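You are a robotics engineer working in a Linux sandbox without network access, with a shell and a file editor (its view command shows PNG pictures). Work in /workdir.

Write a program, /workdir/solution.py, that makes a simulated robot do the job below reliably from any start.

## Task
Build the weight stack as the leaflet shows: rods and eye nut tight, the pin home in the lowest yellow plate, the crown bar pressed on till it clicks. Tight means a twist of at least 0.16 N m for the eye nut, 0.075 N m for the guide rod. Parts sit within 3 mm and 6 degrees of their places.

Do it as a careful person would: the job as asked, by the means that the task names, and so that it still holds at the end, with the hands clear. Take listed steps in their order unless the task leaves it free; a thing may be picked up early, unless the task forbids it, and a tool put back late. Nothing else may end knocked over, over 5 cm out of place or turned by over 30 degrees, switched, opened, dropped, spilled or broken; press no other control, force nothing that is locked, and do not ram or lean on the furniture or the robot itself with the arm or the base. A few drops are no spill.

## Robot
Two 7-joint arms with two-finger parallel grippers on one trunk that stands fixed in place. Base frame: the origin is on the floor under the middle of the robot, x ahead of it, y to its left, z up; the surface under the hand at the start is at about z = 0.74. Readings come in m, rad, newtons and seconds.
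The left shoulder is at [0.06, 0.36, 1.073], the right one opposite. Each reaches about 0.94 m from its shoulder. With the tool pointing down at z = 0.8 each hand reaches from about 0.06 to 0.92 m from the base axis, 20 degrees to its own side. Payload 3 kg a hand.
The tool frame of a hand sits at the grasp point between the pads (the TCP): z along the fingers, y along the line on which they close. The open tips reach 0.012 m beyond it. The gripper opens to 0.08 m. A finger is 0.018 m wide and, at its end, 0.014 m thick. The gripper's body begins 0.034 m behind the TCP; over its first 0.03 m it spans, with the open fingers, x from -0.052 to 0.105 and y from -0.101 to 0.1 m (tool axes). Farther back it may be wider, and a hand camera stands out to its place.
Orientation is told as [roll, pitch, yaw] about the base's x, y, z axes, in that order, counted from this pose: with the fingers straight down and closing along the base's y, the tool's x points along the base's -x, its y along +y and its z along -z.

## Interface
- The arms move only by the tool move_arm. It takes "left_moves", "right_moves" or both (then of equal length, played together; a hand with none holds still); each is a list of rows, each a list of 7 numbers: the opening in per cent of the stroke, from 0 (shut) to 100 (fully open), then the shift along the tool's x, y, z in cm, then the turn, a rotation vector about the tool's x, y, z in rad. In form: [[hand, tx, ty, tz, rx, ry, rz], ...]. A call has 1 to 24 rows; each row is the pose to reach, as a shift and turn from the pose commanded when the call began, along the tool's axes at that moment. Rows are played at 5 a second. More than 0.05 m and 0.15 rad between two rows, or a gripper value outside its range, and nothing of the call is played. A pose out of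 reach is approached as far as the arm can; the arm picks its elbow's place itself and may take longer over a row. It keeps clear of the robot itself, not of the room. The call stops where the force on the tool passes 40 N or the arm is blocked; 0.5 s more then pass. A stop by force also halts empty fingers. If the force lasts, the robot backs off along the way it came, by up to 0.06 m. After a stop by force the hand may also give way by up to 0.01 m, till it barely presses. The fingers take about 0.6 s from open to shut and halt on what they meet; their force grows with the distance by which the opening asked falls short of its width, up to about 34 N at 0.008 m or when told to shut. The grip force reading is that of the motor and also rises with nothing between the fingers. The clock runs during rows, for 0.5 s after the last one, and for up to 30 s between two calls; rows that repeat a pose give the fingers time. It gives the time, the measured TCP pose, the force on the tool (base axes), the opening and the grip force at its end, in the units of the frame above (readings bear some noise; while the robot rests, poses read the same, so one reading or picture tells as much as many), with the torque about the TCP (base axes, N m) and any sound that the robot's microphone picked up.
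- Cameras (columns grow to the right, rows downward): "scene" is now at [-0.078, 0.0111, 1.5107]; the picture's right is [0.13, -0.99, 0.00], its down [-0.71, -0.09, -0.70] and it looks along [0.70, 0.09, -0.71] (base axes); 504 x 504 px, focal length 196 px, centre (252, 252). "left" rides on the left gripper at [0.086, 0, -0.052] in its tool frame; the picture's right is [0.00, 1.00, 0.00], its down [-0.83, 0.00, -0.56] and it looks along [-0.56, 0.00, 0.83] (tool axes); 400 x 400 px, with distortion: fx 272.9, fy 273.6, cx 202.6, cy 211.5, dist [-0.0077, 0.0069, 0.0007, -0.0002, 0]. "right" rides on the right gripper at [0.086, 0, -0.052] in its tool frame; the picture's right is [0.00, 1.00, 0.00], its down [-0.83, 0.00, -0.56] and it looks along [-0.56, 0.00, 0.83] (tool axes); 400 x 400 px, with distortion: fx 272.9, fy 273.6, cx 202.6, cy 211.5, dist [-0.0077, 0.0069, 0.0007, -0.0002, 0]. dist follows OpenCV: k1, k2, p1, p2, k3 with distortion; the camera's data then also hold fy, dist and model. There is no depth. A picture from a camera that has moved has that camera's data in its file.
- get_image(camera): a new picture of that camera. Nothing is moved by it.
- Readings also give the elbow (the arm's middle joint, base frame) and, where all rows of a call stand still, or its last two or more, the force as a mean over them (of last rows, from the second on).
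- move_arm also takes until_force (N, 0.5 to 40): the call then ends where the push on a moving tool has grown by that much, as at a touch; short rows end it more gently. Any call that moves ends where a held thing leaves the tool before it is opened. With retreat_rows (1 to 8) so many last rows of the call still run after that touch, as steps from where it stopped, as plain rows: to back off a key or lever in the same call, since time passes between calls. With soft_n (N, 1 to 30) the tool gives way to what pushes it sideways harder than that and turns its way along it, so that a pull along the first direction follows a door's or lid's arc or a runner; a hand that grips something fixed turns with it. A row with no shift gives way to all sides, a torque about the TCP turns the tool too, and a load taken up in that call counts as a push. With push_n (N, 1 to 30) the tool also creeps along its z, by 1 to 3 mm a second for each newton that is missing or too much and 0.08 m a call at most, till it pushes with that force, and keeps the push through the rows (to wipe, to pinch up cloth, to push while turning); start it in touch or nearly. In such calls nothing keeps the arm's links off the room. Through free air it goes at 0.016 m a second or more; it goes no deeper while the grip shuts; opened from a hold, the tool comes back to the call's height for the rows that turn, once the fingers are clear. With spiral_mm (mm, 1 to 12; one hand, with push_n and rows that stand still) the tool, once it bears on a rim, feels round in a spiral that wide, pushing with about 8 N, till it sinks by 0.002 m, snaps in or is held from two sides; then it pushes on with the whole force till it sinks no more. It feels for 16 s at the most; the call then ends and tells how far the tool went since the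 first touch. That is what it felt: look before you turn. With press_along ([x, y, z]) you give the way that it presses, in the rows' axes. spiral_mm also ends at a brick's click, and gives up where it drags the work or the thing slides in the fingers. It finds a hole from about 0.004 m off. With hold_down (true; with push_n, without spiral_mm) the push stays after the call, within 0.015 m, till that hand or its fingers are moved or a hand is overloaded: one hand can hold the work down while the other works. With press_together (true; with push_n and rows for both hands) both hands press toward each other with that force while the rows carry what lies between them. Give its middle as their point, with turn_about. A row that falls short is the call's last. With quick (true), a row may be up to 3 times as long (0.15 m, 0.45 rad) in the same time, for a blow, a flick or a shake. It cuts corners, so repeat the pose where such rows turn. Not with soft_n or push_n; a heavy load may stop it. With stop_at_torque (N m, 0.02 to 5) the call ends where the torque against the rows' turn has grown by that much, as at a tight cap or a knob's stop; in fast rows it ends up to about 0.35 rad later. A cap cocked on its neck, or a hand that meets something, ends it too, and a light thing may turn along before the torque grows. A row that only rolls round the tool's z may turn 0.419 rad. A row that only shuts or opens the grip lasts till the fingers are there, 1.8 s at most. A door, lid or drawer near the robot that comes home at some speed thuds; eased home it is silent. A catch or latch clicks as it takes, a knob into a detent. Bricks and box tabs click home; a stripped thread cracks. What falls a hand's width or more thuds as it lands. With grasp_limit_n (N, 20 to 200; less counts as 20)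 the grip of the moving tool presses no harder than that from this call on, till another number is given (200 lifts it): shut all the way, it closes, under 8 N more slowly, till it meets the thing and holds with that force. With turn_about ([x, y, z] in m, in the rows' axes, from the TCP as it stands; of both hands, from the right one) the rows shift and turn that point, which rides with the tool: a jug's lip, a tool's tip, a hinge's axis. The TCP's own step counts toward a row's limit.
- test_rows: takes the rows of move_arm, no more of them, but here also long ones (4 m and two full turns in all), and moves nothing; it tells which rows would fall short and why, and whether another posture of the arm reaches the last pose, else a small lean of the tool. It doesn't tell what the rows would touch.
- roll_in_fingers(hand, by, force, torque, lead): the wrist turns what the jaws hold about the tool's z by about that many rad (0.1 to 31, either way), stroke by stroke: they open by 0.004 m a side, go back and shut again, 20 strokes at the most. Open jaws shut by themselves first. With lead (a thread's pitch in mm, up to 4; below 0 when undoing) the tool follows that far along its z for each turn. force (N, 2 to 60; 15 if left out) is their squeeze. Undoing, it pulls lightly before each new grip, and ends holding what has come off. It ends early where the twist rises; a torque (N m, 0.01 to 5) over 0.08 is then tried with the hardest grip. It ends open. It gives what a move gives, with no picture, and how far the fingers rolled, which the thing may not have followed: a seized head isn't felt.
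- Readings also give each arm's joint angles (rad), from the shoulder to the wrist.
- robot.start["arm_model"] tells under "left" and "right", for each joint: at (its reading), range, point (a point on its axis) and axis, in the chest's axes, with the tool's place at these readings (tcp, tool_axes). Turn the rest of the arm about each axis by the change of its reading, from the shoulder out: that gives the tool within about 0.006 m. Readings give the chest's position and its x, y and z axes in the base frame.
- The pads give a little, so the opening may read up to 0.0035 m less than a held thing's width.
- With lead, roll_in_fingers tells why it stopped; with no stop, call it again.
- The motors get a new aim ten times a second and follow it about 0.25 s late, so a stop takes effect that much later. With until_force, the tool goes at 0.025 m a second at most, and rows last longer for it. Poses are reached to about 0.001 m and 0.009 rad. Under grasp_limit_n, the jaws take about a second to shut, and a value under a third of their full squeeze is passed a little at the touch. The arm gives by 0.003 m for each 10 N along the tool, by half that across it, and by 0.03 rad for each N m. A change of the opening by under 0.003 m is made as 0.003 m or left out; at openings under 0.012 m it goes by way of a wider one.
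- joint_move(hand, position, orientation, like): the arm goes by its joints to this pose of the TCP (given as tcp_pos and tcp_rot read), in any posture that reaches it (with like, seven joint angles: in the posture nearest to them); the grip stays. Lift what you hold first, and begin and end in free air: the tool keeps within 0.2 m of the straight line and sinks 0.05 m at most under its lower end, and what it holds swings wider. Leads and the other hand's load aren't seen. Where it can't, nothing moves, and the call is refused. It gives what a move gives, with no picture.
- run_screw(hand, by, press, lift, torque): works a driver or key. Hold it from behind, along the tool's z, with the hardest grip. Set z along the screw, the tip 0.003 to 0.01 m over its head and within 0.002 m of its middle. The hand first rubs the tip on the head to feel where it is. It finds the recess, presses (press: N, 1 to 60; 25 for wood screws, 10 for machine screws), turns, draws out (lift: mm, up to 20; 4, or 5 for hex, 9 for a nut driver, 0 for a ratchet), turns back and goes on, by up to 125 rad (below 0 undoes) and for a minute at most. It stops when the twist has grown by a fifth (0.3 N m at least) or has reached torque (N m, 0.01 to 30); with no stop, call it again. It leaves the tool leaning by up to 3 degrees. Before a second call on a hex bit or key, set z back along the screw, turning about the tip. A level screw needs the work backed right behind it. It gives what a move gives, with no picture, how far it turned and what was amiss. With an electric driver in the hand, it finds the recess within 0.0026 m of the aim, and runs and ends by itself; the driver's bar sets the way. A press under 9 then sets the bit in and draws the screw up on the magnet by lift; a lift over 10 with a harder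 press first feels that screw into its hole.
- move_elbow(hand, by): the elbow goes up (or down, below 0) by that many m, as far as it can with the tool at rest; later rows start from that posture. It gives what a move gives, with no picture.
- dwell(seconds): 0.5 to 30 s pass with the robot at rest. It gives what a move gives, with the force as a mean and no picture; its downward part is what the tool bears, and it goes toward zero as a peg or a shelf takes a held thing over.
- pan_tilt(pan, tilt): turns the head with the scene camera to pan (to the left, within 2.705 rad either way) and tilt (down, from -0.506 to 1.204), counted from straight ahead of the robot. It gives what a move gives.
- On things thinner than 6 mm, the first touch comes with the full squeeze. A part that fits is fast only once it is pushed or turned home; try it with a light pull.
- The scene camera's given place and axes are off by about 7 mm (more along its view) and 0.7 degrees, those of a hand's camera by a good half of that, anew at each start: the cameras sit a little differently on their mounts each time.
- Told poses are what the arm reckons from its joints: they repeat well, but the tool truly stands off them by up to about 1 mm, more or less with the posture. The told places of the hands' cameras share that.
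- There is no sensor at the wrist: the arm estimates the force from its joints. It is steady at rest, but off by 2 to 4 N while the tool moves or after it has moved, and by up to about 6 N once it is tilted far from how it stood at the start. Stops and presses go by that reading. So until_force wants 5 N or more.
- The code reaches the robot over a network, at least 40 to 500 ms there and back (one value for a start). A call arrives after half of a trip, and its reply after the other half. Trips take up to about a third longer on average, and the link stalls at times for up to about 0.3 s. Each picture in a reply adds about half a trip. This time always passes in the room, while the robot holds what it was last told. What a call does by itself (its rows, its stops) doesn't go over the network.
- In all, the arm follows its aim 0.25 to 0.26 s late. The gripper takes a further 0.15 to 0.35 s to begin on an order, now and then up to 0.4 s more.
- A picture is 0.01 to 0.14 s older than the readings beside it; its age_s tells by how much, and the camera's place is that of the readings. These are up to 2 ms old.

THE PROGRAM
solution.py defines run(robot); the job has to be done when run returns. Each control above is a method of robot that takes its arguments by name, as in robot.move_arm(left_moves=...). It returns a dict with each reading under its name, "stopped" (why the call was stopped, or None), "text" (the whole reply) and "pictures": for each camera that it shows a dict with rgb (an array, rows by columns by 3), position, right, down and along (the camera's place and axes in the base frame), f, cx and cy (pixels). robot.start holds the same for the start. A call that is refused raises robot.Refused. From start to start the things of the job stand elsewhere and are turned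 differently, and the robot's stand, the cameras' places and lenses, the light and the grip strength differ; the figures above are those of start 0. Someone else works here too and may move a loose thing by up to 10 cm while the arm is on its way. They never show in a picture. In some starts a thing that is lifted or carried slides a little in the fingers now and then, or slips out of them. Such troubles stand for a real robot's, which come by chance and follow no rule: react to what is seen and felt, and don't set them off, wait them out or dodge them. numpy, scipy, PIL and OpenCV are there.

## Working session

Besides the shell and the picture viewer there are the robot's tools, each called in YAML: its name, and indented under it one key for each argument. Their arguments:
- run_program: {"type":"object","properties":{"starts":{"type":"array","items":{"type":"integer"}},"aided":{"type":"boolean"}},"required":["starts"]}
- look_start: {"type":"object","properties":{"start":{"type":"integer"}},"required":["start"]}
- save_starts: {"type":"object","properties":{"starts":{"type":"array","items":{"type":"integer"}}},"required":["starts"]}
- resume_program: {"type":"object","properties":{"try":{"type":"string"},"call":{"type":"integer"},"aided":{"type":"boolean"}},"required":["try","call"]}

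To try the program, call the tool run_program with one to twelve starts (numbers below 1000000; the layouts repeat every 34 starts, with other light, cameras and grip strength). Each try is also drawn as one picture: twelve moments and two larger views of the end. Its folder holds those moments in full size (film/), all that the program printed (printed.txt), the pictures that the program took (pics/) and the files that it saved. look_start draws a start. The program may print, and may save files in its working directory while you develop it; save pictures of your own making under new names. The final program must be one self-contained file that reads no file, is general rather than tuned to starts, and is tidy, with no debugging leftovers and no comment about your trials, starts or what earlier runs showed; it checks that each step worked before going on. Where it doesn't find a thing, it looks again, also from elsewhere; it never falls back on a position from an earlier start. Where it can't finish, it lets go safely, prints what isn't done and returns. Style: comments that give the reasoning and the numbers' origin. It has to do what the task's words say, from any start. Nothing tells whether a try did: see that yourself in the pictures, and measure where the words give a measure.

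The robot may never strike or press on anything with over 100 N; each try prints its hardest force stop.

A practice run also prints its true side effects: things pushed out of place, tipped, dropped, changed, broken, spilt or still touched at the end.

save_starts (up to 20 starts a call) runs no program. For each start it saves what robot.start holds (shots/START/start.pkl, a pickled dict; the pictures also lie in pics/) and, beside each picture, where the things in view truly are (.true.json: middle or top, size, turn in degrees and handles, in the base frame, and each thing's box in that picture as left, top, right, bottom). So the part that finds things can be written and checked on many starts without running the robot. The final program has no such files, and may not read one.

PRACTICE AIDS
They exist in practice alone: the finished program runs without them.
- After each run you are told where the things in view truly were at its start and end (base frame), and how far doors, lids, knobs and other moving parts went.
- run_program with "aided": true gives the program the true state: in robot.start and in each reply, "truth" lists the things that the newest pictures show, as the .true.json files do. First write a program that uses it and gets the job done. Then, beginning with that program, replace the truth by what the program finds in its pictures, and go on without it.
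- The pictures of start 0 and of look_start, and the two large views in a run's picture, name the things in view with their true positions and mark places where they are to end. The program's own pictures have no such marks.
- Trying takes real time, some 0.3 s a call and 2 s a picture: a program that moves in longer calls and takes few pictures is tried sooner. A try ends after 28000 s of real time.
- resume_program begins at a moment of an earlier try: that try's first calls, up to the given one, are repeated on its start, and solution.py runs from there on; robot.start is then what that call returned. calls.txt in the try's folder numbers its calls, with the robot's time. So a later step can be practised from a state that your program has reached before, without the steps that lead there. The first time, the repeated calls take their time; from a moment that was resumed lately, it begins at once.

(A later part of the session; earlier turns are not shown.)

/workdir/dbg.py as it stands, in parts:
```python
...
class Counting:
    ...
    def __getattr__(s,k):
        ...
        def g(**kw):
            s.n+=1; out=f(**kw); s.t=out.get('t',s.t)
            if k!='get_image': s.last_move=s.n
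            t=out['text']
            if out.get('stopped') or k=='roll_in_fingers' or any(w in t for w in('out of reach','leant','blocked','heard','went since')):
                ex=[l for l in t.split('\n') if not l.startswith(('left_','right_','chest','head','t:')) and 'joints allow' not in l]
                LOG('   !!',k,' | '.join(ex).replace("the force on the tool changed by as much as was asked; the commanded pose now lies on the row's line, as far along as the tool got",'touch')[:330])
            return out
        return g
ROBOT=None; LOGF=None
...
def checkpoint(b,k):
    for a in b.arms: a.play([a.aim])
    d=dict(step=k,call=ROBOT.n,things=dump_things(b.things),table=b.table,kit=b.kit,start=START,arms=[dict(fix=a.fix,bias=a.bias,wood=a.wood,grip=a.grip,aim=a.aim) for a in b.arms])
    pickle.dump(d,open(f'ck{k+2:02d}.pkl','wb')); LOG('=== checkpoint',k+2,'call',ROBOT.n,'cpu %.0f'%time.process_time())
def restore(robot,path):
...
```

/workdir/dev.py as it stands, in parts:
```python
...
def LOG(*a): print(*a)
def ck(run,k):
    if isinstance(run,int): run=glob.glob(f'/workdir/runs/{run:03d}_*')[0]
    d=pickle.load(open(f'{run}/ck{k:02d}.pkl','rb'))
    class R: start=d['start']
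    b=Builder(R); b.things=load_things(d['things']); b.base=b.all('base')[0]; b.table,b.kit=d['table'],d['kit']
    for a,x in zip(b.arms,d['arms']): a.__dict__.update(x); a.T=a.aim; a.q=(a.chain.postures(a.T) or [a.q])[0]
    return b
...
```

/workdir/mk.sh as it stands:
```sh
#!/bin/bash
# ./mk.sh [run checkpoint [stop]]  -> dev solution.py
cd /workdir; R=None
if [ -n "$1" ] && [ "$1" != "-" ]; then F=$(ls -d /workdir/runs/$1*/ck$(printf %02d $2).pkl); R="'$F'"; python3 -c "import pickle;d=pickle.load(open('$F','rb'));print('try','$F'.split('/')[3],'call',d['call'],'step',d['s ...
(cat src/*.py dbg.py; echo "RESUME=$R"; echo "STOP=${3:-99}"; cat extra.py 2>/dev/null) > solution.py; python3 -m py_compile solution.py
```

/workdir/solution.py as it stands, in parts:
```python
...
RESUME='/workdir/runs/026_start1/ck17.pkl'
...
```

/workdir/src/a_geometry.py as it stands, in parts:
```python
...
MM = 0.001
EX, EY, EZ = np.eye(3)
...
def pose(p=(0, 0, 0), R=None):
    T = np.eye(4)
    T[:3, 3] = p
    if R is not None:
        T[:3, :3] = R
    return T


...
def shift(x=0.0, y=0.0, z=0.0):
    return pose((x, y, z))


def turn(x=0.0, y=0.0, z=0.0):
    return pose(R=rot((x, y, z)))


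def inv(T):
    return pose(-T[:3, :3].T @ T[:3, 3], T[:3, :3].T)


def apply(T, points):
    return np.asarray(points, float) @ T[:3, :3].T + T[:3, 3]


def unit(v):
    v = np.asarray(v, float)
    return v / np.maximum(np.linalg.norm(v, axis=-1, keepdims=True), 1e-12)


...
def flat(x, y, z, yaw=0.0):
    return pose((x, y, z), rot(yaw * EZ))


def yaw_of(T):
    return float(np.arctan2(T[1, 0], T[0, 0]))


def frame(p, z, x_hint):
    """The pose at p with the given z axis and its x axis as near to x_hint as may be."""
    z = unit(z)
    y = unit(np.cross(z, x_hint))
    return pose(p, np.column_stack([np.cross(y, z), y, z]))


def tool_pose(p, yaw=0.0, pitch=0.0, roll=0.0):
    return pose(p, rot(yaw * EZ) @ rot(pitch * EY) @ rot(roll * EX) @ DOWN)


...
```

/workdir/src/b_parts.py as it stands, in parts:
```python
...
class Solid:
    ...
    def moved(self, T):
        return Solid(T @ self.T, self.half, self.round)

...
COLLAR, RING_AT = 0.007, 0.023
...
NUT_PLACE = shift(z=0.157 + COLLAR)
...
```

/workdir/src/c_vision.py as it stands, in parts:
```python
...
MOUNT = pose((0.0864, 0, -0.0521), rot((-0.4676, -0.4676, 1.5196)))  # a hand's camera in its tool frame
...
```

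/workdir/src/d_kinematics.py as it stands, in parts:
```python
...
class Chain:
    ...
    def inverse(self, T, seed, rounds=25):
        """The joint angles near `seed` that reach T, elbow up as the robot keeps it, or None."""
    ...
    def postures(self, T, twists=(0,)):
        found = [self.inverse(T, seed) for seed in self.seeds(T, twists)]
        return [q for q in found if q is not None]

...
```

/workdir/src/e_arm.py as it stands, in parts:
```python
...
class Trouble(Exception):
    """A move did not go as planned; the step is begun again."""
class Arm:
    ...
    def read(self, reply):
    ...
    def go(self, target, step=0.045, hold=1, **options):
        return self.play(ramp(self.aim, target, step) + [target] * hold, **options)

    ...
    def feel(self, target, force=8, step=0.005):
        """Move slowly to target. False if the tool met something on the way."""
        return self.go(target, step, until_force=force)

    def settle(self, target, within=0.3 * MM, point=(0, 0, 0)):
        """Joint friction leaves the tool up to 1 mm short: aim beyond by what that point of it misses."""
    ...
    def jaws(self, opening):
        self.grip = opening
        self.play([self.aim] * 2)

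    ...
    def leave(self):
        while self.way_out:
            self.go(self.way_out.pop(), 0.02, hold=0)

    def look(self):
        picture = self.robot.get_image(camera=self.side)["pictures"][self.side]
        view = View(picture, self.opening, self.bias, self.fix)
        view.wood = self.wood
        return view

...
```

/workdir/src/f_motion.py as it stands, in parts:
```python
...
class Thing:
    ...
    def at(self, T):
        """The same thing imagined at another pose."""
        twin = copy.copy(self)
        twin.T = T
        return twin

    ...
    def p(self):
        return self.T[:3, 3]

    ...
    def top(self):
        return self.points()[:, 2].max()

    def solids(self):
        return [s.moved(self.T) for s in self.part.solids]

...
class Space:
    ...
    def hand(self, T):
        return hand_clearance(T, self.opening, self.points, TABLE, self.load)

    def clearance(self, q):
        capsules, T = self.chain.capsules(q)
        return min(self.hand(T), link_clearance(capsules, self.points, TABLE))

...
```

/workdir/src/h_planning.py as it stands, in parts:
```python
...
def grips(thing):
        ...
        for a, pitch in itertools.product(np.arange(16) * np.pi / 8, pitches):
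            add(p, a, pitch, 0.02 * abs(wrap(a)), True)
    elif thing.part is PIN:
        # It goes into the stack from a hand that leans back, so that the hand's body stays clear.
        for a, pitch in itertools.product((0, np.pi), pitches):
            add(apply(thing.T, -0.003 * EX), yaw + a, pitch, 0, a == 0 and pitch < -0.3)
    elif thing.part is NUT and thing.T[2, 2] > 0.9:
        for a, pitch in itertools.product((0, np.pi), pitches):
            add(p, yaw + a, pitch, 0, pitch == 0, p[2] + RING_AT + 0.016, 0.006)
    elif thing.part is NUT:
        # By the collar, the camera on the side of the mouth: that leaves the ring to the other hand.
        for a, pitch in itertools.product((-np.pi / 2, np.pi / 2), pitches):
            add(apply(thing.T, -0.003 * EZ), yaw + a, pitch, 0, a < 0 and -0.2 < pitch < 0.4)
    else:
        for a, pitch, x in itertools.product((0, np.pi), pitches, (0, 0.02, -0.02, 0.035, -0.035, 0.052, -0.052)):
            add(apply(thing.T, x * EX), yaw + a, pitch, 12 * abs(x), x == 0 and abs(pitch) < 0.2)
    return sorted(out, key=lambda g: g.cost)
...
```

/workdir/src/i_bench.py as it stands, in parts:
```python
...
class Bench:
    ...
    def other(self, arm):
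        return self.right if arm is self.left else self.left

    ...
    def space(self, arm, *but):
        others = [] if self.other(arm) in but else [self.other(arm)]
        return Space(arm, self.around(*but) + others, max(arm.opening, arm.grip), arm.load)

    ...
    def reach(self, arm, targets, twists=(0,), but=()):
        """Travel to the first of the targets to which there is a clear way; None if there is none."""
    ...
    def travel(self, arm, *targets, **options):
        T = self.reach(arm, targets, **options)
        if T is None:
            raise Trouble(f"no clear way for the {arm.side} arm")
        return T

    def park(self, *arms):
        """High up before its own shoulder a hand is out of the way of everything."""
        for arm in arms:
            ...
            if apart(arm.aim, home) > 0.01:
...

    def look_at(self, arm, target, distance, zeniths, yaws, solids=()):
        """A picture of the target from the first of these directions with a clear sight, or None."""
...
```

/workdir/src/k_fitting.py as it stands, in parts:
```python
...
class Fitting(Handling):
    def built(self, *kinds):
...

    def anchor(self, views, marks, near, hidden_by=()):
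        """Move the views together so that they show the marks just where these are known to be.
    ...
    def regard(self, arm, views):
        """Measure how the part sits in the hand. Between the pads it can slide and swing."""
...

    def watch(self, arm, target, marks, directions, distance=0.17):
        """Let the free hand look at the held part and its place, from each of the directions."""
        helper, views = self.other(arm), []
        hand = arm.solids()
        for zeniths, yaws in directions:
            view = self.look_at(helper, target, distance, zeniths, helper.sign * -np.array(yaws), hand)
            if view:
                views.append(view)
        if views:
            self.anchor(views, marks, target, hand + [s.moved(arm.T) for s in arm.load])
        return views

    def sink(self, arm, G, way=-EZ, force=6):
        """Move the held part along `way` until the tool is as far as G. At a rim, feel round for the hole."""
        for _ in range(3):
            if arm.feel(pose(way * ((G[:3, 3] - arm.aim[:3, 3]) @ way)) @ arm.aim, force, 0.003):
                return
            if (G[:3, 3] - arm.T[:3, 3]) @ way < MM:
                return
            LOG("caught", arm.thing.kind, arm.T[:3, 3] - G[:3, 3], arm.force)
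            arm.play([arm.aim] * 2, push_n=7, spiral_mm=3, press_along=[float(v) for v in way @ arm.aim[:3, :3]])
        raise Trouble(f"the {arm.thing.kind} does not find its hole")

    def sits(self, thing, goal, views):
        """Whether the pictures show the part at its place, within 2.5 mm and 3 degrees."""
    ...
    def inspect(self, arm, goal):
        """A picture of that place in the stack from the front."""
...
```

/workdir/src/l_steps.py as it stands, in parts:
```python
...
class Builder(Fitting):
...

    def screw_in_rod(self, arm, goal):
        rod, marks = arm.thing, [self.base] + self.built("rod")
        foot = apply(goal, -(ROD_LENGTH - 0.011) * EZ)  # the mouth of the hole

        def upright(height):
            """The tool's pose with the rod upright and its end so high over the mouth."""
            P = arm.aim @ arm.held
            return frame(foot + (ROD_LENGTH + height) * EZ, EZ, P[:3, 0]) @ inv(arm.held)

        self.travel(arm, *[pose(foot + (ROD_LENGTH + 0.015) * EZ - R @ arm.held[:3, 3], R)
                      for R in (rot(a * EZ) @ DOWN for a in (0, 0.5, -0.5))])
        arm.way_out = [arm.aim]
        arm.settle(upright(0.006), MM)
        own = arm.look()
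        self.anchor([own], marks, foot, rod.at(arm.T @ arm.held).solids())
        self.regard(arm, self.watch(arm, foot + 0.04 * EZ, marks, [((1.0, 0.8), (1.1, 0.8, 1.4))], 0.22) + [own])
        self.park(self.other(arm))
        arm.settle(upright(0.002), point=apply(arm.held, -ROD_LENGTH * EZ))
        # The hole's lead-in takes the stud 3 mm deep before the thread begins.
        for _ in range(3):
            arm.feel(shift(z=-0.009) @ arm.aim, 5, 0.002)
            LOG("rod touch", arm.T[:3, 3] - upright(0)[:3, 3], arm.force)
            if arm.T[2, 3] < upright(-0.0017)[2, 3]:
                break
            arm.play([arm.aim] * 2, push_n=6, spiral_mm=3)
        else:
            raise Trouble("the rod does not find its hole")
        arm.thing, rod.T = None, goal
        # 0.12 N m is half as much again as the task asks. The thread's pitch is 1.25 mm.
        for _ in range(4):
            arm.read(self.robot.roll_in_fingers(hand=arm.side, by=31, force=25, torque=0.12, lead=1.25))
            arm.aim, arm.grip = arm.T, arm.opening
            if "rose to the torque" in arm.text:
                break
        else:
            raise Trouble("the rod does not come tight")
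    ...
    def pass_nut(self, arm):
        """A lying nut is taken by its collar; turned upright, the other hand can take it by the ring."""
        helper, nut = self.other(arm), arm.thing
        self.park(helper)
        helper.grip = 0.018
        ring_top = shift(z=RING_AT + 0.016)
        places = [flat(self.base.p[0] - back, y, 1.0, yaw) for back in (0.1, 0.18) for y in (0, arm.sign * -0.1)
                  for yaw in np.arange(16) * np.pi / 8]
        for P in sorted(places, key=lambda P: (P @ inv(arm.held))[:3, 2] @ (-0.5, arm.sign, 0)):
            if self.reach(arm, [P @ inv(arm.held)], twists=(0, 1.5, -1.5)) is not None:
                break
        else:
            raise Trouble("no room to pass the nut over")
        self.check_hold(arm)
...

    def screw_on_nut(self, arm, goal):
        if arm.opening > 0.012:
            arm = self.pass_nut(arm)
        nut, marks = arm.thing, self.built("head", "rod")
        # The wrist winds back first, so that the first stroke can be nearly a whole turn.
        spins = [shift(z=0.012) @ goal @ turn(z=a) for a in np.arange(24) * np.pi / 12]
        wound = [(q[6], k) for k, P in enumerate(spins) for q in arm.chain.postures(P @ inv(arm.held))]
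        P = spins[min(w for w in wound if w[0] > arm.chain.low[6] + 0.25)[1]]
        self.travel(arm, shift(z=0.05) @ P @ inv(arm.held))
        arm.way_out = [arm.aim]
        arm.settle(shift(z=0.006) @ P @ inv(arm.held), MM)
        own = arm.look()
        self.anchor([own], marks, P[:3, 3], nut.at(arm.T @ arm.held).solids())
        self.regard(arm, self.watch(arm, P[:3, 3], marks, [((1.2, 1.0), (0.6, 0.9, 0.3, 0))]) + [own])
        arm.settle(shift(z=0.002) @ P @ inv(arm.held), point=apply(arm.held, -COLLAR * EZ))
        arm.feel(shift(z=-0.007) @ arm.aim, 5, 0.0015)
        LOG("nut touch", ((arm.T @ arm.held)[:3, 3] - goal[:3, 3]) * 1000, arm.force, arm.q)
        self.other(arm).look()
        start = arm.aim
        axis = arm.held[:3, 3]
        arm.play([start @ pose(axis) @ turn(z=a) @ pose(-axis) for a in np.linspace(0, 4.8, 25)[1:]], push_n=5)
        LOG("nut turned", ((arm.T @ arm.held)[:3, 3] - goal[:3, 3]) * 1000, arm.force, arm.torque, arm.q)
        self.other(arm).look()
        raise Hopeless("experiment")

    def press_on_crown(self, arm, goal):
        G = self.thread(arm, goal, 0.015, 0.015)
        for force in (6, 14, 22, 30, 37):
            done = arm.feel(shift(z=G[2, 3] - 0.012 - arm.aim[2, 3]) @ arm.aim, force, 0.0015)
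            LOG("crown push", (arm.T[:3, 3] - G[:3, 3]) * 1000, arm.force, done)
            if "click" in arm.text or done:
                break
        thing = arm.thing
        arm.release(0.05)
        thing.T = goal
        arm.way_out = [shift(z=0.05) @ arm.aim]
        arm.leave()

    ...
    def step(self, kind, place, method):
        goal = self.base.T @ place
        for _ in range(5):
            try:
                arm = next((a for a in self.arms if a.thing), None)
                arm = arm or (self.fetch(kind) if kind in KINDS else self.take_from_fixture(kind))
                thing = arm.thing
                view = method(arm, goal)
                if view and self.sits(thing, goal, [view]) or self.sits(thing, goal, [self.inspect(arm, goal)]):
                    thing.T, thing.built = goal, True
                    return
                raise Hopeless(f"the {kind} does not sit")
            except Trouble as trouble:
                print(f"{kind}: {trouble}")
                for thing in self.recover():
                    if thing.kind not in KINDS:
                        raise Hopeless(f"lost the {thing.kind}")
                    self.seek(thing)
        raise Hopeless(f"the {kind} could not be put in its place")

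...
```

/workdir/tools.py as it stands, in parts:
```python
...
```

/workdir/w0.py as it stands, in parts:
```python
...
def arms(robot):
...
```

View /workdir/runs/027_start1/film.png

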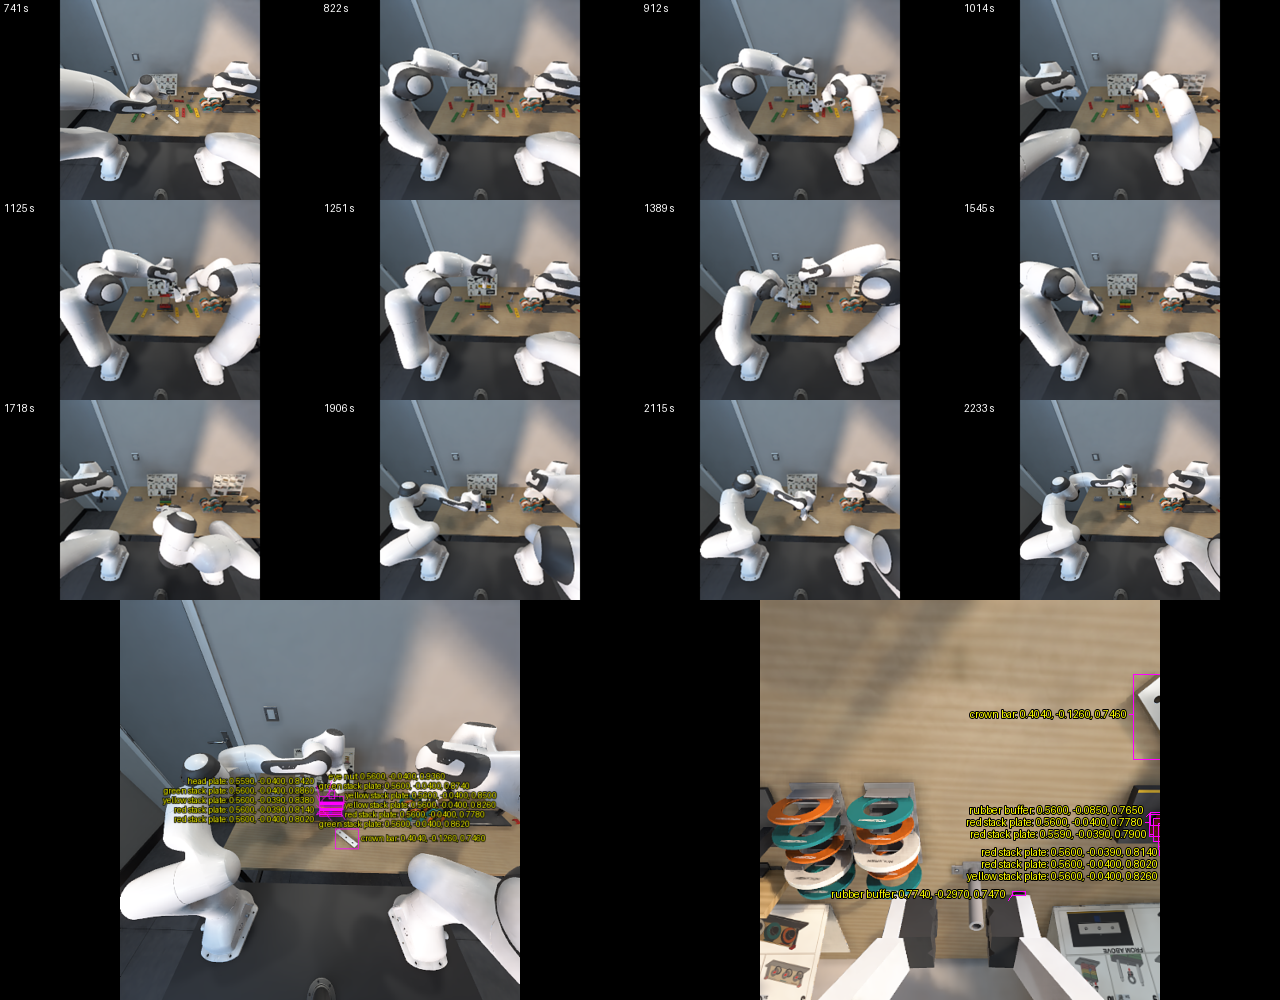

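```bash
cd /workdir && python3 - <<'E'
s=open('src/l_steps.py').read()
a=s.index("    def screw_on_nut("); b=s.index("    def press_on_crown(")
s=s[:a]+'''    def start_nut(self, arm, goal):
        """Set the nut on the stud, and turn it until the thread holds it."""
        nut, marks = arm.thing, self.built("head", "rod")
        # Tightening runs joint 7 down: wound up first, it can make most of a turn in one stroke.
        spins = [shift(z=0.012) @ goal @ turn(z=a) for a in np.arange(24) * np.pi / 12]
        wound = [(q[6], k) for k, P in enumerate(spins) for q in arm.chain.postures(P @ inv(arm.held))]
        P = spins[max(w for w in wound if w[0] < arm.chain.high[6] - 0.3)[1]]
        self.travel(arm, shift(z=0.05) @ P @ inv(arm.held))
        arm.way_out = [arm.aim]
        arm.settle(shift(z=0.005) @ P @ inv(arm.held), MM)
        own = arm.look()
        self.anchor([own], marks, P[:3, 3], nut.at(arm.T @ arm.held).solids())
        sides = [((1.1, 0.9), (0.1, -0.2, 0.4)), ((1.1, 0.9), (1.1, 0.9, 1.3))]
        self.regard(arm, self.watch(arm, P[:3, 3], marks, sides, 0.22) + [own])
        self.park(self.other(arm))
        arm.settle(shift(z=0.002) @ P @ inv(arm.held), point=apply(arm.held, -COLLAR * EZ))
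        self.find_thread(arm, shift(z=0.0095) @ goal)
        axis = pose(arm.held[:3, 3])
        arm.play([arm.aim @ axis @ turn(z=a) @ inv(axis) for a in np.linspace(0, 4.6, 24)], push_n=5)
        LOG("nut turned", ((arm.T @ arm.held)[:3, 3] - goal[:3, 3]) * 1000, arm.force, arm.torque, arm.q)
        if arm.feel(shift(z=0.004) @ arm.aim, 5, 0.001):
            raise Trouble("the nut's thread has not caught")

    def screw_on_nut(self, arm, goal):
        if arm.opening > 0.012:
            arm = self.pass_nut(arm)
        self.start_nut(arm, goal)
        nut = arm.thing
        # So high the hand's body clears the rods by 3.5 mm, and the pads still reach the ring's top.
        centre = np.append(apply(arm.T, arm.held[0, 3] * EX)[:2], self.built("rod")[0].p[2] - 0.0305)
        arm.thing, nut.T = None, goal
        for _ in range(16):
            arm.jaws(0.016)
            above = pose(centre + 0.014 * EZ, frame(centre, -EZ, arm.T[:3, 0])[:3, :3])
            back = [above @ turn(z=-a) for a in np.linspace(0, np.pi, 9)] * (arm.q[6] < arm.chain.low[6] + np.pi + 0.2)
            arm.play(back or [above])
            arm.way_out = [arm.aim]
            arm.go(shift(z=-0.014) @ arm.aim, 0.005)
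            arm.jaws(0)
            LOG("ring", arm.opening, arm.force, arm.torque, (arm.T[:3, 3] - centre) * 1000, arm.q[6])
            q = arm.q[6]
            free = arm.play([arm.aim @ shift(z=0.0002 * a) @ turn(z=a) for a in np.linspace(0, np.pi, 25)[1:]], stop_at_torque=0.22)
            LOG("stroke", q - arm.q[6], arm.opening, arm.force, arm.torque)
            if not free:
                break
        for _ in range(2):
            q = arm.q[6]
            free = arm.play([arm.aim @ turn(z=a) for a in np.linspace(0, 0.5, 17)[1:]], stop_at_torque=0.22)
            LOG("again", free, q - arm.q[6], arm.opening, arm.force, arm.torque)
        arm.jaws(0.016)
        arm.way_out = [shift(z=0.06) @ arm.aim]
        arm.leave()
        nut.T = flat(*goal[:3, 3], yaw_of(arm.T))

'''+s[b:]
a=s.index("        # The hole's lead-in takes"); b=s.index("        arm.thing, rod.T = None, goal")
s=s[:a]+"        self.find_thread(arm, shift(z=0.0093) @ goal)\n"+s[b:]
s=s.replace('''    def screw_in_rod(self''','''    def find_thread(self, arm, entered):
        """Lower the part into the thread's lead-in, where it rests 7.5 mm above its place; on the rim it is 11."""
        for _ in range(3):
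            arm.feel(shift(z=-0.010) @ arm.aim, 5, 0.002)
            LOG("touch", arm.thing.kind, ((arm.T @ arm.held)[:3, 3] - entered[:3, 3]) * 1000, arm.force)
            if (arm.T @ arm.held)[2, 3] < entered[2, 3]:
                return
            arm.play([arm.aim] * 2, push_n=6, spiral_mm=3)
        raise Trouble(f"the {arm.thing.kind} does not find its thread")

    def screw_in_rod(self''')
s=s.replace("ring_top = shift(z=RING_AT + 0.016)","ring_top = shift(z=RING_AT + 0.0175)")
s=s.replace('''                view = method(arm, goal)
                if view and self.sits(thing, goal, [view]) or self.sits(thing, goal, [self.inspect(arm, goal)]):
                    thing.T, thing.built = goal, True''','''                view = method(arm, goal)
                if view and self.sits(thing, thing.T, [view]) or self.sits(thing, thing.T, [self.inspect(arm, goal)]):
                    thing.built = True''')
open('src/l_steps.py','w').write(s)
s=open('src/h_planning.py').read()
s=s.replace("p[2] + RING_AT + 0.016, 0.006)","p[2] + RING_AT + 0.0175, 0.006)")
open('src/h_planning.py','w').write(s)
s=open('dbg.py').read()
s=s.replace("            return out\n        return g","            if 'passed its limit' in t and RESUME: raise KeyError('force stop')\n            return out\n        return g")
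s=s.replace("'cpu %.0f'%time.process_time())","'cpu %.0f'%time.process_time(),'q3',b.left.q[2],b.right.q[2])")
open('dbg.py','w').write(s)
E
cat >> dev.py <<'E'
def dry(b):
    """arms that only pretend to move"""
    for a in b.arms:
        def play(poses,a=a,**o):
            for T in poses:
                q=a.chain.inverse(T,a.q)
                if q is None: raise Trouble('IK')
                a.q=q
            a.T=a.aim=poses[-1]; a.opening=a.grip if not a.thing else a.opening; return True
        a.play=play; a.look=lambda a=a: a.T@MOUNT
    return b
E
cat > tmp/a2.py <<'E'
exec(open('/workdir/dev.py').read())
for side in (0,1):
  for yaw in np.arange(4)*np.pi/2:
    b=dry(ck(27,18)); A=b.arms[side]; B=b.other(A); b.park(*b.arms); goal=b.base.T@NUT_PLACE
    A.grip=.006; T=b.reach(A,[tool_pose(goal[:3,3]+(0,0,.057),yaw)])
    if T is None: continue
    P=goal[:3,3]+(0,0,.012); out=[]
    for zs,ys in [((1.1, 0.9), (0.1, -0.2, 0.4)), ((1.1, 0.9), (1.1, 0.9, 1.3))]:
        c=b.look_at(B,P,.22,zs,B.sign*-np.array(ys),A.solids()); out.append(None if c is None else (c[:3,3]-P).round(2))
    print(A.side,round(yaw,1),round(A.q[6],1),out)
E
python3 tmp/a2.py
```

```text
left 4.7 -0.9 [array([-0.24, -0.1 ,  0.13]), array([-0.12, -0.24,  0.13])]
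right 1.6 -1.0 [None, array([-0.05,  0.19,  0.1 ])]
```

```bash
cd /workdir && cat > tmp/a3.py <<'E'
exec(open('/workdir/dev.py').read())
b=dry(ck(27,18)); b.park(*b.arms); goal=b.base.T@NUT_PLACE
A=b.left; A.grip=.006; print(A.opening,A.q,b.right.q)
sp=b.space(A); print(sp.opening)
for yaw in np.arange(4)*np.pi/2:
    T=tool_pose(goal[:3,3]+(0,0,.057),yaw); print(yaw,sp.hand(T),[(q,sp.clearance(q)) for q in A.chain.postures(T)])
E
python3 tmp/a3.py
```

```text
0.0801 [-0.1851 -0.7227  0.      2.7041  0.0001  1.16   -0.1854] [-0.1367 -0.7235 -0.0441  2.7048 -0.0312  1.1608 -0.1571]
0.0801
0.0 -0.012949964593801544 [(array([ 0.6749,  0.3757,  0.0002,  1.8255, -0.0001,  0.9403,  0.6749]), -0.013091893908109109)]
1.5707963267948966 0.013199975581946351 []
3.141592653589793 -0.012949964593801544 [(array([ 0.675 ,  0.3758,  0.0003,  1.8253, -0.0001,  0.9403, -2.4665]), -0.013092549888549972)]
4.71238898038469 0.013199975581946351 [(array([ 0.675 ,  0.3759,  0.0002,  1.8252, -0.0001,  0.9404, -0.8959]), 0.013171413410547662)]
```

```bash
cd /workdir && python3 - <<'E'
s=open('src/k_fitting.py').read()
a=s.index("    def watch("); b=s.index("    def sink(")
s=s[:a]+'''    def line_up(self, arm, marks, mouth, target):
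        """Measure the held part against the marks: by its own hand's camera, and by the other's from across."""
        helper, hand = self.other(arm), arm.solids()
        load, views = [s.moved(arm.T) for s in arm.load], [arm.look()]
        self.anchor(views, marks, mouth, load)
        yaws = sorted(helper.sign * (0.8 - 0.2 * np.arange(14)), key=lambda a: abs(np.cos(a - yaw_of(arm.T))))
        view = self.look_at(helper, target, 0.22, (1.0, 1.2, 0.8), yaws, hand)
        if view:
            self.anchor([view], marks, mouth, hand + load)
            views.insert(0, view)
        self.regard(arm, views)
        self.park(helper)

'''+s[b:]
open('src/k_fitting.py','w').write(s)
s=open('src/l_steps.py').read()
a=s.index("        own = arm.look()\n        self.anchor([own], marks, foot"); b=s.index("        arm.settle(upright(0.002)")
s=s[:a]+"        self.line_up(arm, marks, foot, foot + 0.04 * EZ)\n"+s[b:]
a=s.index("        own = arm.look()\n        self.anchor([own], marks, P[:3, 3]"); b=s.index("        arm.settle(shift(z=0.002) @ P")
s=s[:a]+"        self.line_up(arm, marks, P[:3, 3], P[:3, 3])\n"+s[b:]
open('src/l_steps.py','w').write(s)
E
cat > tmp/a2.py <<'E'
exec(open('/workdir/dev.py').read())
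for dx,dy in ((0,0),(-.05,0),(.1,0),(0,.2),(.1,.2),(-.05,.2)):
 for side in (0,1):
    b=dry(ck(27,18)); A=b.arms[side]; B=b.other(A); b.park(*b.arms)
    for t in b.things: t.T=shift(dx,dy)@t.T
    goal=b.base.T@NUT_PLACE
    A.grip=A.opening=.006
    Ts=[tool_pose(goal[:3,3]+(0,0,.057),a) for a in np.arange(24)*np.pi/12]
    w=[(q[6],k) for k,T in enumerate(Ts) for q in A.chain.postures(T)]; T=b.reach(A,[Ts[max(x for x in w if x[0]<1.78)[1]]])
    P=goal[:3,3]+(0,0,.012); t0=time.time()
    yaws = sorted(B.sign * (0.8 - 0.2 * np.arange(14)), key=lambda a: abs(np.cos(a - yaw_of(A.T))))
    c=b.look_at(B,P,.22,(1,1.2,.8),yaws,A.solids())
    print(dx,dy,A.side,round(A.q[6],1),A.T[:2,0].round(1),None if c is None else ((c[:3,3]-P).round(2),round(abs(unit((c[:3,3]-P)[:2])@A.T[:2,0]),2)),round(time.time()-t0,1))
E
python3 tmp/a2.py; ./mk.sh 026_start1 17
```

```text
0 0 left 1.8 [-0.5 -0.9] (array([-0.07, -0.19,  0.08]), np.float64(0.99)) 0.2
0 0 right 1.7 [-0.5  0.9] (array([-0.07,  0.19,  0.08]), np.float64(0.99)) 0.2
-0.05 0 left 1.8 [-0.5 -0.9] (array([-0.07, -0.17,  0.12]), np.float64(0.99)) 0.2
-0.05 0 right 1.7 [-0.5  0.9] (array([-0.07,  0.19,  0.08]), np.float64(0.99)) 1.0
0.1 0 left 1.7 [-0.5 -0.9] (array([-0.07, -0.19,  0.08]), np.float64(0.99)) 0.2
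0.1 0 right 1.6 [-0.5  0.9] (array([-0.07,  0.19,  0.08]), np.float64(0.99)) 0.2
0 0.2 left 1.7 [-0.3 -1. ] (array([-0.07, -0.19,  0.08]), np.float64(0.99)) 0.2
0 0.2 right 1.6 [-0.7  0.7] (array([-0.11,  0.17,  0.08]), np.float64(0.98)) 0.2
0.1 0.2 left 1.7 [-0.3 -1. ] (array([-0.07, -0.19,  0.08]), np.float64(0.99)) 0.3
0.1 0.2 right 1.8 [-0.5  0.9] (array([-0.07,  0.19,  0.08]), np.float64(0.99)) 0.2
-0.05 0.2 left 1.7 [-0.3 -1. ] (array([-0.07, -0.19,  0.08]), np.float64(0.99)) 0.2
-0.05 0.2 right 1.7 [-0.7  0.7] (array([-0.11,  0.17,  0.08]), np.float64(0.98)) 0.2
try 026_start1 call 658 step 15
```

```bash
cd /workdir && sed -i 's/c=b.look_at(B,P,.22,(1,1.2,.8),yaws,A.solids())/c=b.look_at(B,P,.26,(1.25,1.05,1.45),yaws[:6],A.solids())/' tmp/a2.py && python3 tmp/a2.py
```

```text
0 0 left 1.8 [-0.5 -0.9] (array([-0.33, -0.07,  0.11]), np.float64(0.66)) 0.7
0 0 right 1.7 [-0.5  0.9] (array([-0.33,  0.07,  0.11]), np.float64(0.66)) 0.9
-0.05 0 left 1.8 [-0.5 -0.9] None 0.8
-0.05 0 right 1.7 [-0.5  0.9] (array([-0.33,  0.07,  0.11]), np.float64(0.66)) 0.9
0.1 0 left 1.7 [-0.5 -0.9] (array([-0.33,  0.  ,  0.11]), np.float64(0.5)) 0.6
0.1 0 right 1.6 [-0.5  0.9] (array([-0.33,  0.  ,  0.11]), np.float64(0.5)) 0.7
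0 0.2 left 1.7 [-0.3 -1. ] (array([-0.33, -0.07,  0.11]), np.float64(0.45)) 0.6
0 0.2 right 1.6 [-0.7  0.7] (array([0.06, 0.24, 0.08]), np.float64(0.53)) 0.2
0.1 0.2 left 1.7 [-0.3 -1. ] (array([-0.33, -0.07,  0.11]), np.float64(0.45)) 0.7
0.1 0.2 right 1.8 [-0.5  0.9] (array([-0.24,  0.05,  0.08]), np.float64(0.66)) 0.2
-0.05 0.2 left 1.7 [-0.3 -1. ] None 0.7
-0.05 0.2 right 1.7 [-0.7  0.7] (array([0.06, 0.24, 0.08]), np.float64(0.53)) 0.2
```

```bash
cd /workdir && python3 - <<'E'
s=open('tmp/a2.py').read()
s=s.replace("T=b.reach(A,[Ts[max(x for x in w if x[0]<1.78)[1]]])","T=b.reach(A,[Ts[0]])").replace("b.look_at(B,P,.26,(1.25,1.05,1.45),yaws[:6],A.solids())","b.look_at(B,P,.25,(1.25,1.05),-B.sign*np.array([1.2,1.0,1.9,.8]),A.solids())")
open('tmp/a2.py','w').write(s)
E
python3 tmp/a2.py
```

```text
0 0 left 0.7 [-1.  0.] (array([-0.09, -0.22,  0.08]), np.float64(0.36)) 0.1
0 0 right 0.6 [-1.  0.] (array([-0.09,  0.22,  0.08]), np.float64(0.36)) 0.2
-0.05 0 left 0.8 [-1.  0.] (array([-0.09, -0.22,  0.08]), np.float64(0.36)) 0.1
-0.05 0 right 0.6 [-1.  0.] (array([-0.09,  0.22,  0.08]), np.float64(0.36)) 0.2
0.1 0 left 0.6 [-1.  0.] (array([-0.09, -0.22,  0.08]), np.float64(0.36)) 0.1
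0.1 0 right 0.5 [-1.  0.] (array([-0.09,  0.22,  0.08]), np.float64(0.36)) 0.2
0 0.2 left 0.4 [-1.  0.] (array([-0.09, -0.22,  0.08]), np.float64(0.36)) 0.2
0 0.2 right 0.8 [-1.  0.] (array([-0.09,  0.22,  0.08]), np.float64(0.36)) 0.1
0.1 0.2 left 0.3 [-1.  0.] (array([-0.09, -0.22,  0.08]), np.float64(0.36)) 0.2
0.1 0.2 right 0.7 [-1.  0.] (array([-0.09,  0.22,  0.08]), np.float64(0.36)) 0.1
-0.05 0.2 left 0.4 [-1.  0.] (array([-0.09, -0.22,  0.08]), np.float64(0.36)) 0.2
-0.05 0.2 right 0.9 [-1.  0.] (array([-0.09,  0.22,  0.08]), np.float64(0.36)) 0.1
```

```bash
cd /workdir && ls && wc -l src/* && cat mk.sh && cat dbg.py
```

```text
__pycache__
dbg.py
dev.py
exp1.py
exp2.py
exp3.py
exp4.py
exp5.py
exp6.py
exp7.py
exp8.py
exp9.py
fix0.pkl
geo0.py
geo1.py
geo2.py
geo3.py
geo4.py
geo5.py
geo6.py
h0.py
mk.sh
mkexp.sh
mont.py
pics
runs
shots
show.py
sim.py
solution.py
src
start0
tmp
tools.py
w0.py
    84 src/a_geometry.py
   215 src/b_parts.py
   249 src/c_vision.py
   157 src/d_kinematics.py
   138 src/e_arm.py
   105 src/f_motion.py
   300 src/g_finding.py
   166 src/h_planning.py
   204 src/i_bench.py
   172 src/j_handling.py
    77 src/k_fitting.py
   357 src/l_steps.py
  2224 total
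#!/bin/bash
# ./mk.sh [run checkpoint [stop]]  -> dev solution.py
cd /workdir; R=None
if [ -n "$1" ] && [ "$1" != "-" ]; then F=$(ls -d /workdir/runs/$1*/ck$(printf %02d $2).pkl); R="'$F'"; python3 -c "import pickle;d=pickle.load(open('$F','rb'));print('try','$F'.split('/')[3],'call',d['call'],'step',d['step'])"; fi
(cat src/*.py dbg.py; echo "RESUME=$R"; echo "STOP=${3:-99}"; cat extra.py 2>/dev/null) > solution.py; python3 -m py_compile solution.py

import pickle, time, traceback, glob, os
np.set_printoptions(precision=4,suppress=True,linewidth=250)
class Counting:
    def __init__(s,r): s.r=r; s.n=0; s.t=0; s.last_move=0; s.start=r.start; s.Refused=r.Refused; s.truth=None
    def __getattr__(s,k):
        f=getattr(s.r,k)
        def g(**kw):
            s.n+=1; out=f(**kw); s.t=out.get('t',s.t)
            if k!='get_image': s.last_move=s.n
            t=out['text']
            if out.get('stopped') or k=='roll_in_fingers' or any(w in t for w in('out of reach','leant','blocked','heard','went since')):
                ex=[l for l in t.split('\n') if not l.startswith(('left_','right_','chest','head','t:')) and 'joints allow' not in l]
                LOG('   !!',k,' | '.join(ex).replace("the force on the tool changed by as much as was asked; the commanded pose now lies on the row's line, as far along as the tool got",'touch')[:330])
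            if 'passed its limit' in t and RESUME: raise KeyError('force stop')
            return out
        return g
ROBOT=None; LOGF=None
def LOG(*a):
    global LOGF
    if ROBOT is None: return print(*a)
    if LOGF is None: LOGF=open('log.txt','a')
    f=lambda x: np.array2string(np.asarray(x),precision=4 if np.abs(x).max()<.3 else 3 if np.abs(x).max()<1.5 else 1,suppress_small=True) if isinstance(x,np.ndarray) and x.size else f'{x:.4g}' if isinstance(x,float) else str(x)
    LOGF.write(f'[{ROBOT.n} {ROBOT.t:.0f}s v{NV[0]-1}] '+' '.join(map(f,a))+'\n'); LOGF.flush()
NV=[0]
_look=Arm.look
def _dlook(s):
    v=_look(s); d={k:x for k,x in v.__dict__.items() if k in('told','cam','tool','opening','f','c','dist','size','wood')}
    d|={'side':s.side,'T':s.T,'rgb':v.rgb,'classes':None,'held':s.held if s.thing else None,'kind':s.thing and s.thing.kind}
    pickle.dump(d,open(f'v{NV[0]:03d}.pkl','wb')); NV[0]+=1; return v
Arm.look=_dlook
PARTS=dict(base=BASE,head=HEAD,stand=STAND,holder=HOLDER,rod=ROD)|{k:v.part for k,v in KINDS.items()}
def dump_things(things): return [(t.kind,t.T,t.built,[(s.T,s.half,s.round) for s in t.part.solids] if t.kind in('clutter','wall') else None) for t in things]
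def load_things(L):
    out=[]
    for k,T,b,so in L:
        t=Thing(k,Clutter([Solid(*x) for x in so]) if so else PARTS[k],T); t.built=b; out.append(t)
    return out
def checkpoint(b,k):
    for a in b.arms: a.play([a.aim])
    d=dict(step=k,call=ROBOT.n,things=dump_things(b.things),table=b.table,kit=b.kit,start=START,arms=[dict(fix=a.fix,bias=a.bias,wood=a.wood,grip=a.grip,aim=a.aim) for a in b.arms])
    pickle.dump(d,open(f'ck{k+2:02d}.pkl','wb')); LOG('=== checkpoint',k+2,'call',ROBOT.n,'cpu %.0f'%time.process_time(),'q3',b.left.q[2],b.right.q[2])
def restore(robot,path):
    global START
    d=pickle.load(open(path,'rb')); START=d['start']; now=robot.start
    robot.start=dict(START)|{k:v for k,v in now.items() if k!='arm_model'}
    b=Builder(robot); robot.n=d['call']
    b.things=load_things(d['things']); b.base=b.all('base')[0]; b.table,b.kit=d['table'],d['kit']
    for a,x in zip(b.arms,d['arms']): a.__dict__.update(x); a.read(now)
    return b,d['step']
def run(robot):
    global ROBOT,START
    ROBOT=Counting(robot)
    try:
        if RESUME: b,k0=restore(ROBOT,RESUME)
        else:
            START={k:v for k,v in robot.start.items() if k not in('pictures','truth')}
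            b=Builder(ROBOT); b.survey(); k0=-1
            LOG('found',[(t.kind,*map(float,t.p[:2].round(3))) for t in b.things],'missing',[k.name for k in b.missing()],'bias',b.left.bias*1000)
            checkpoint(b,-1)
        if k0<0: b.prepare(); k0=0; checkpoint(b,0)
        for k,s in enumerate(b.plan()):
            if k>=k0 and k<STOP: LOG('--- step',k,s[0]); b.step(*s); checkpoint(b,k+1)
        b.park(*b.arms); print('done',ROBOT.n,'calls',ROBOT.t,'s')
    except Exception as e:
        LOG(traceback.format_exc()); print('FAILED',repr(e)[:200])
```

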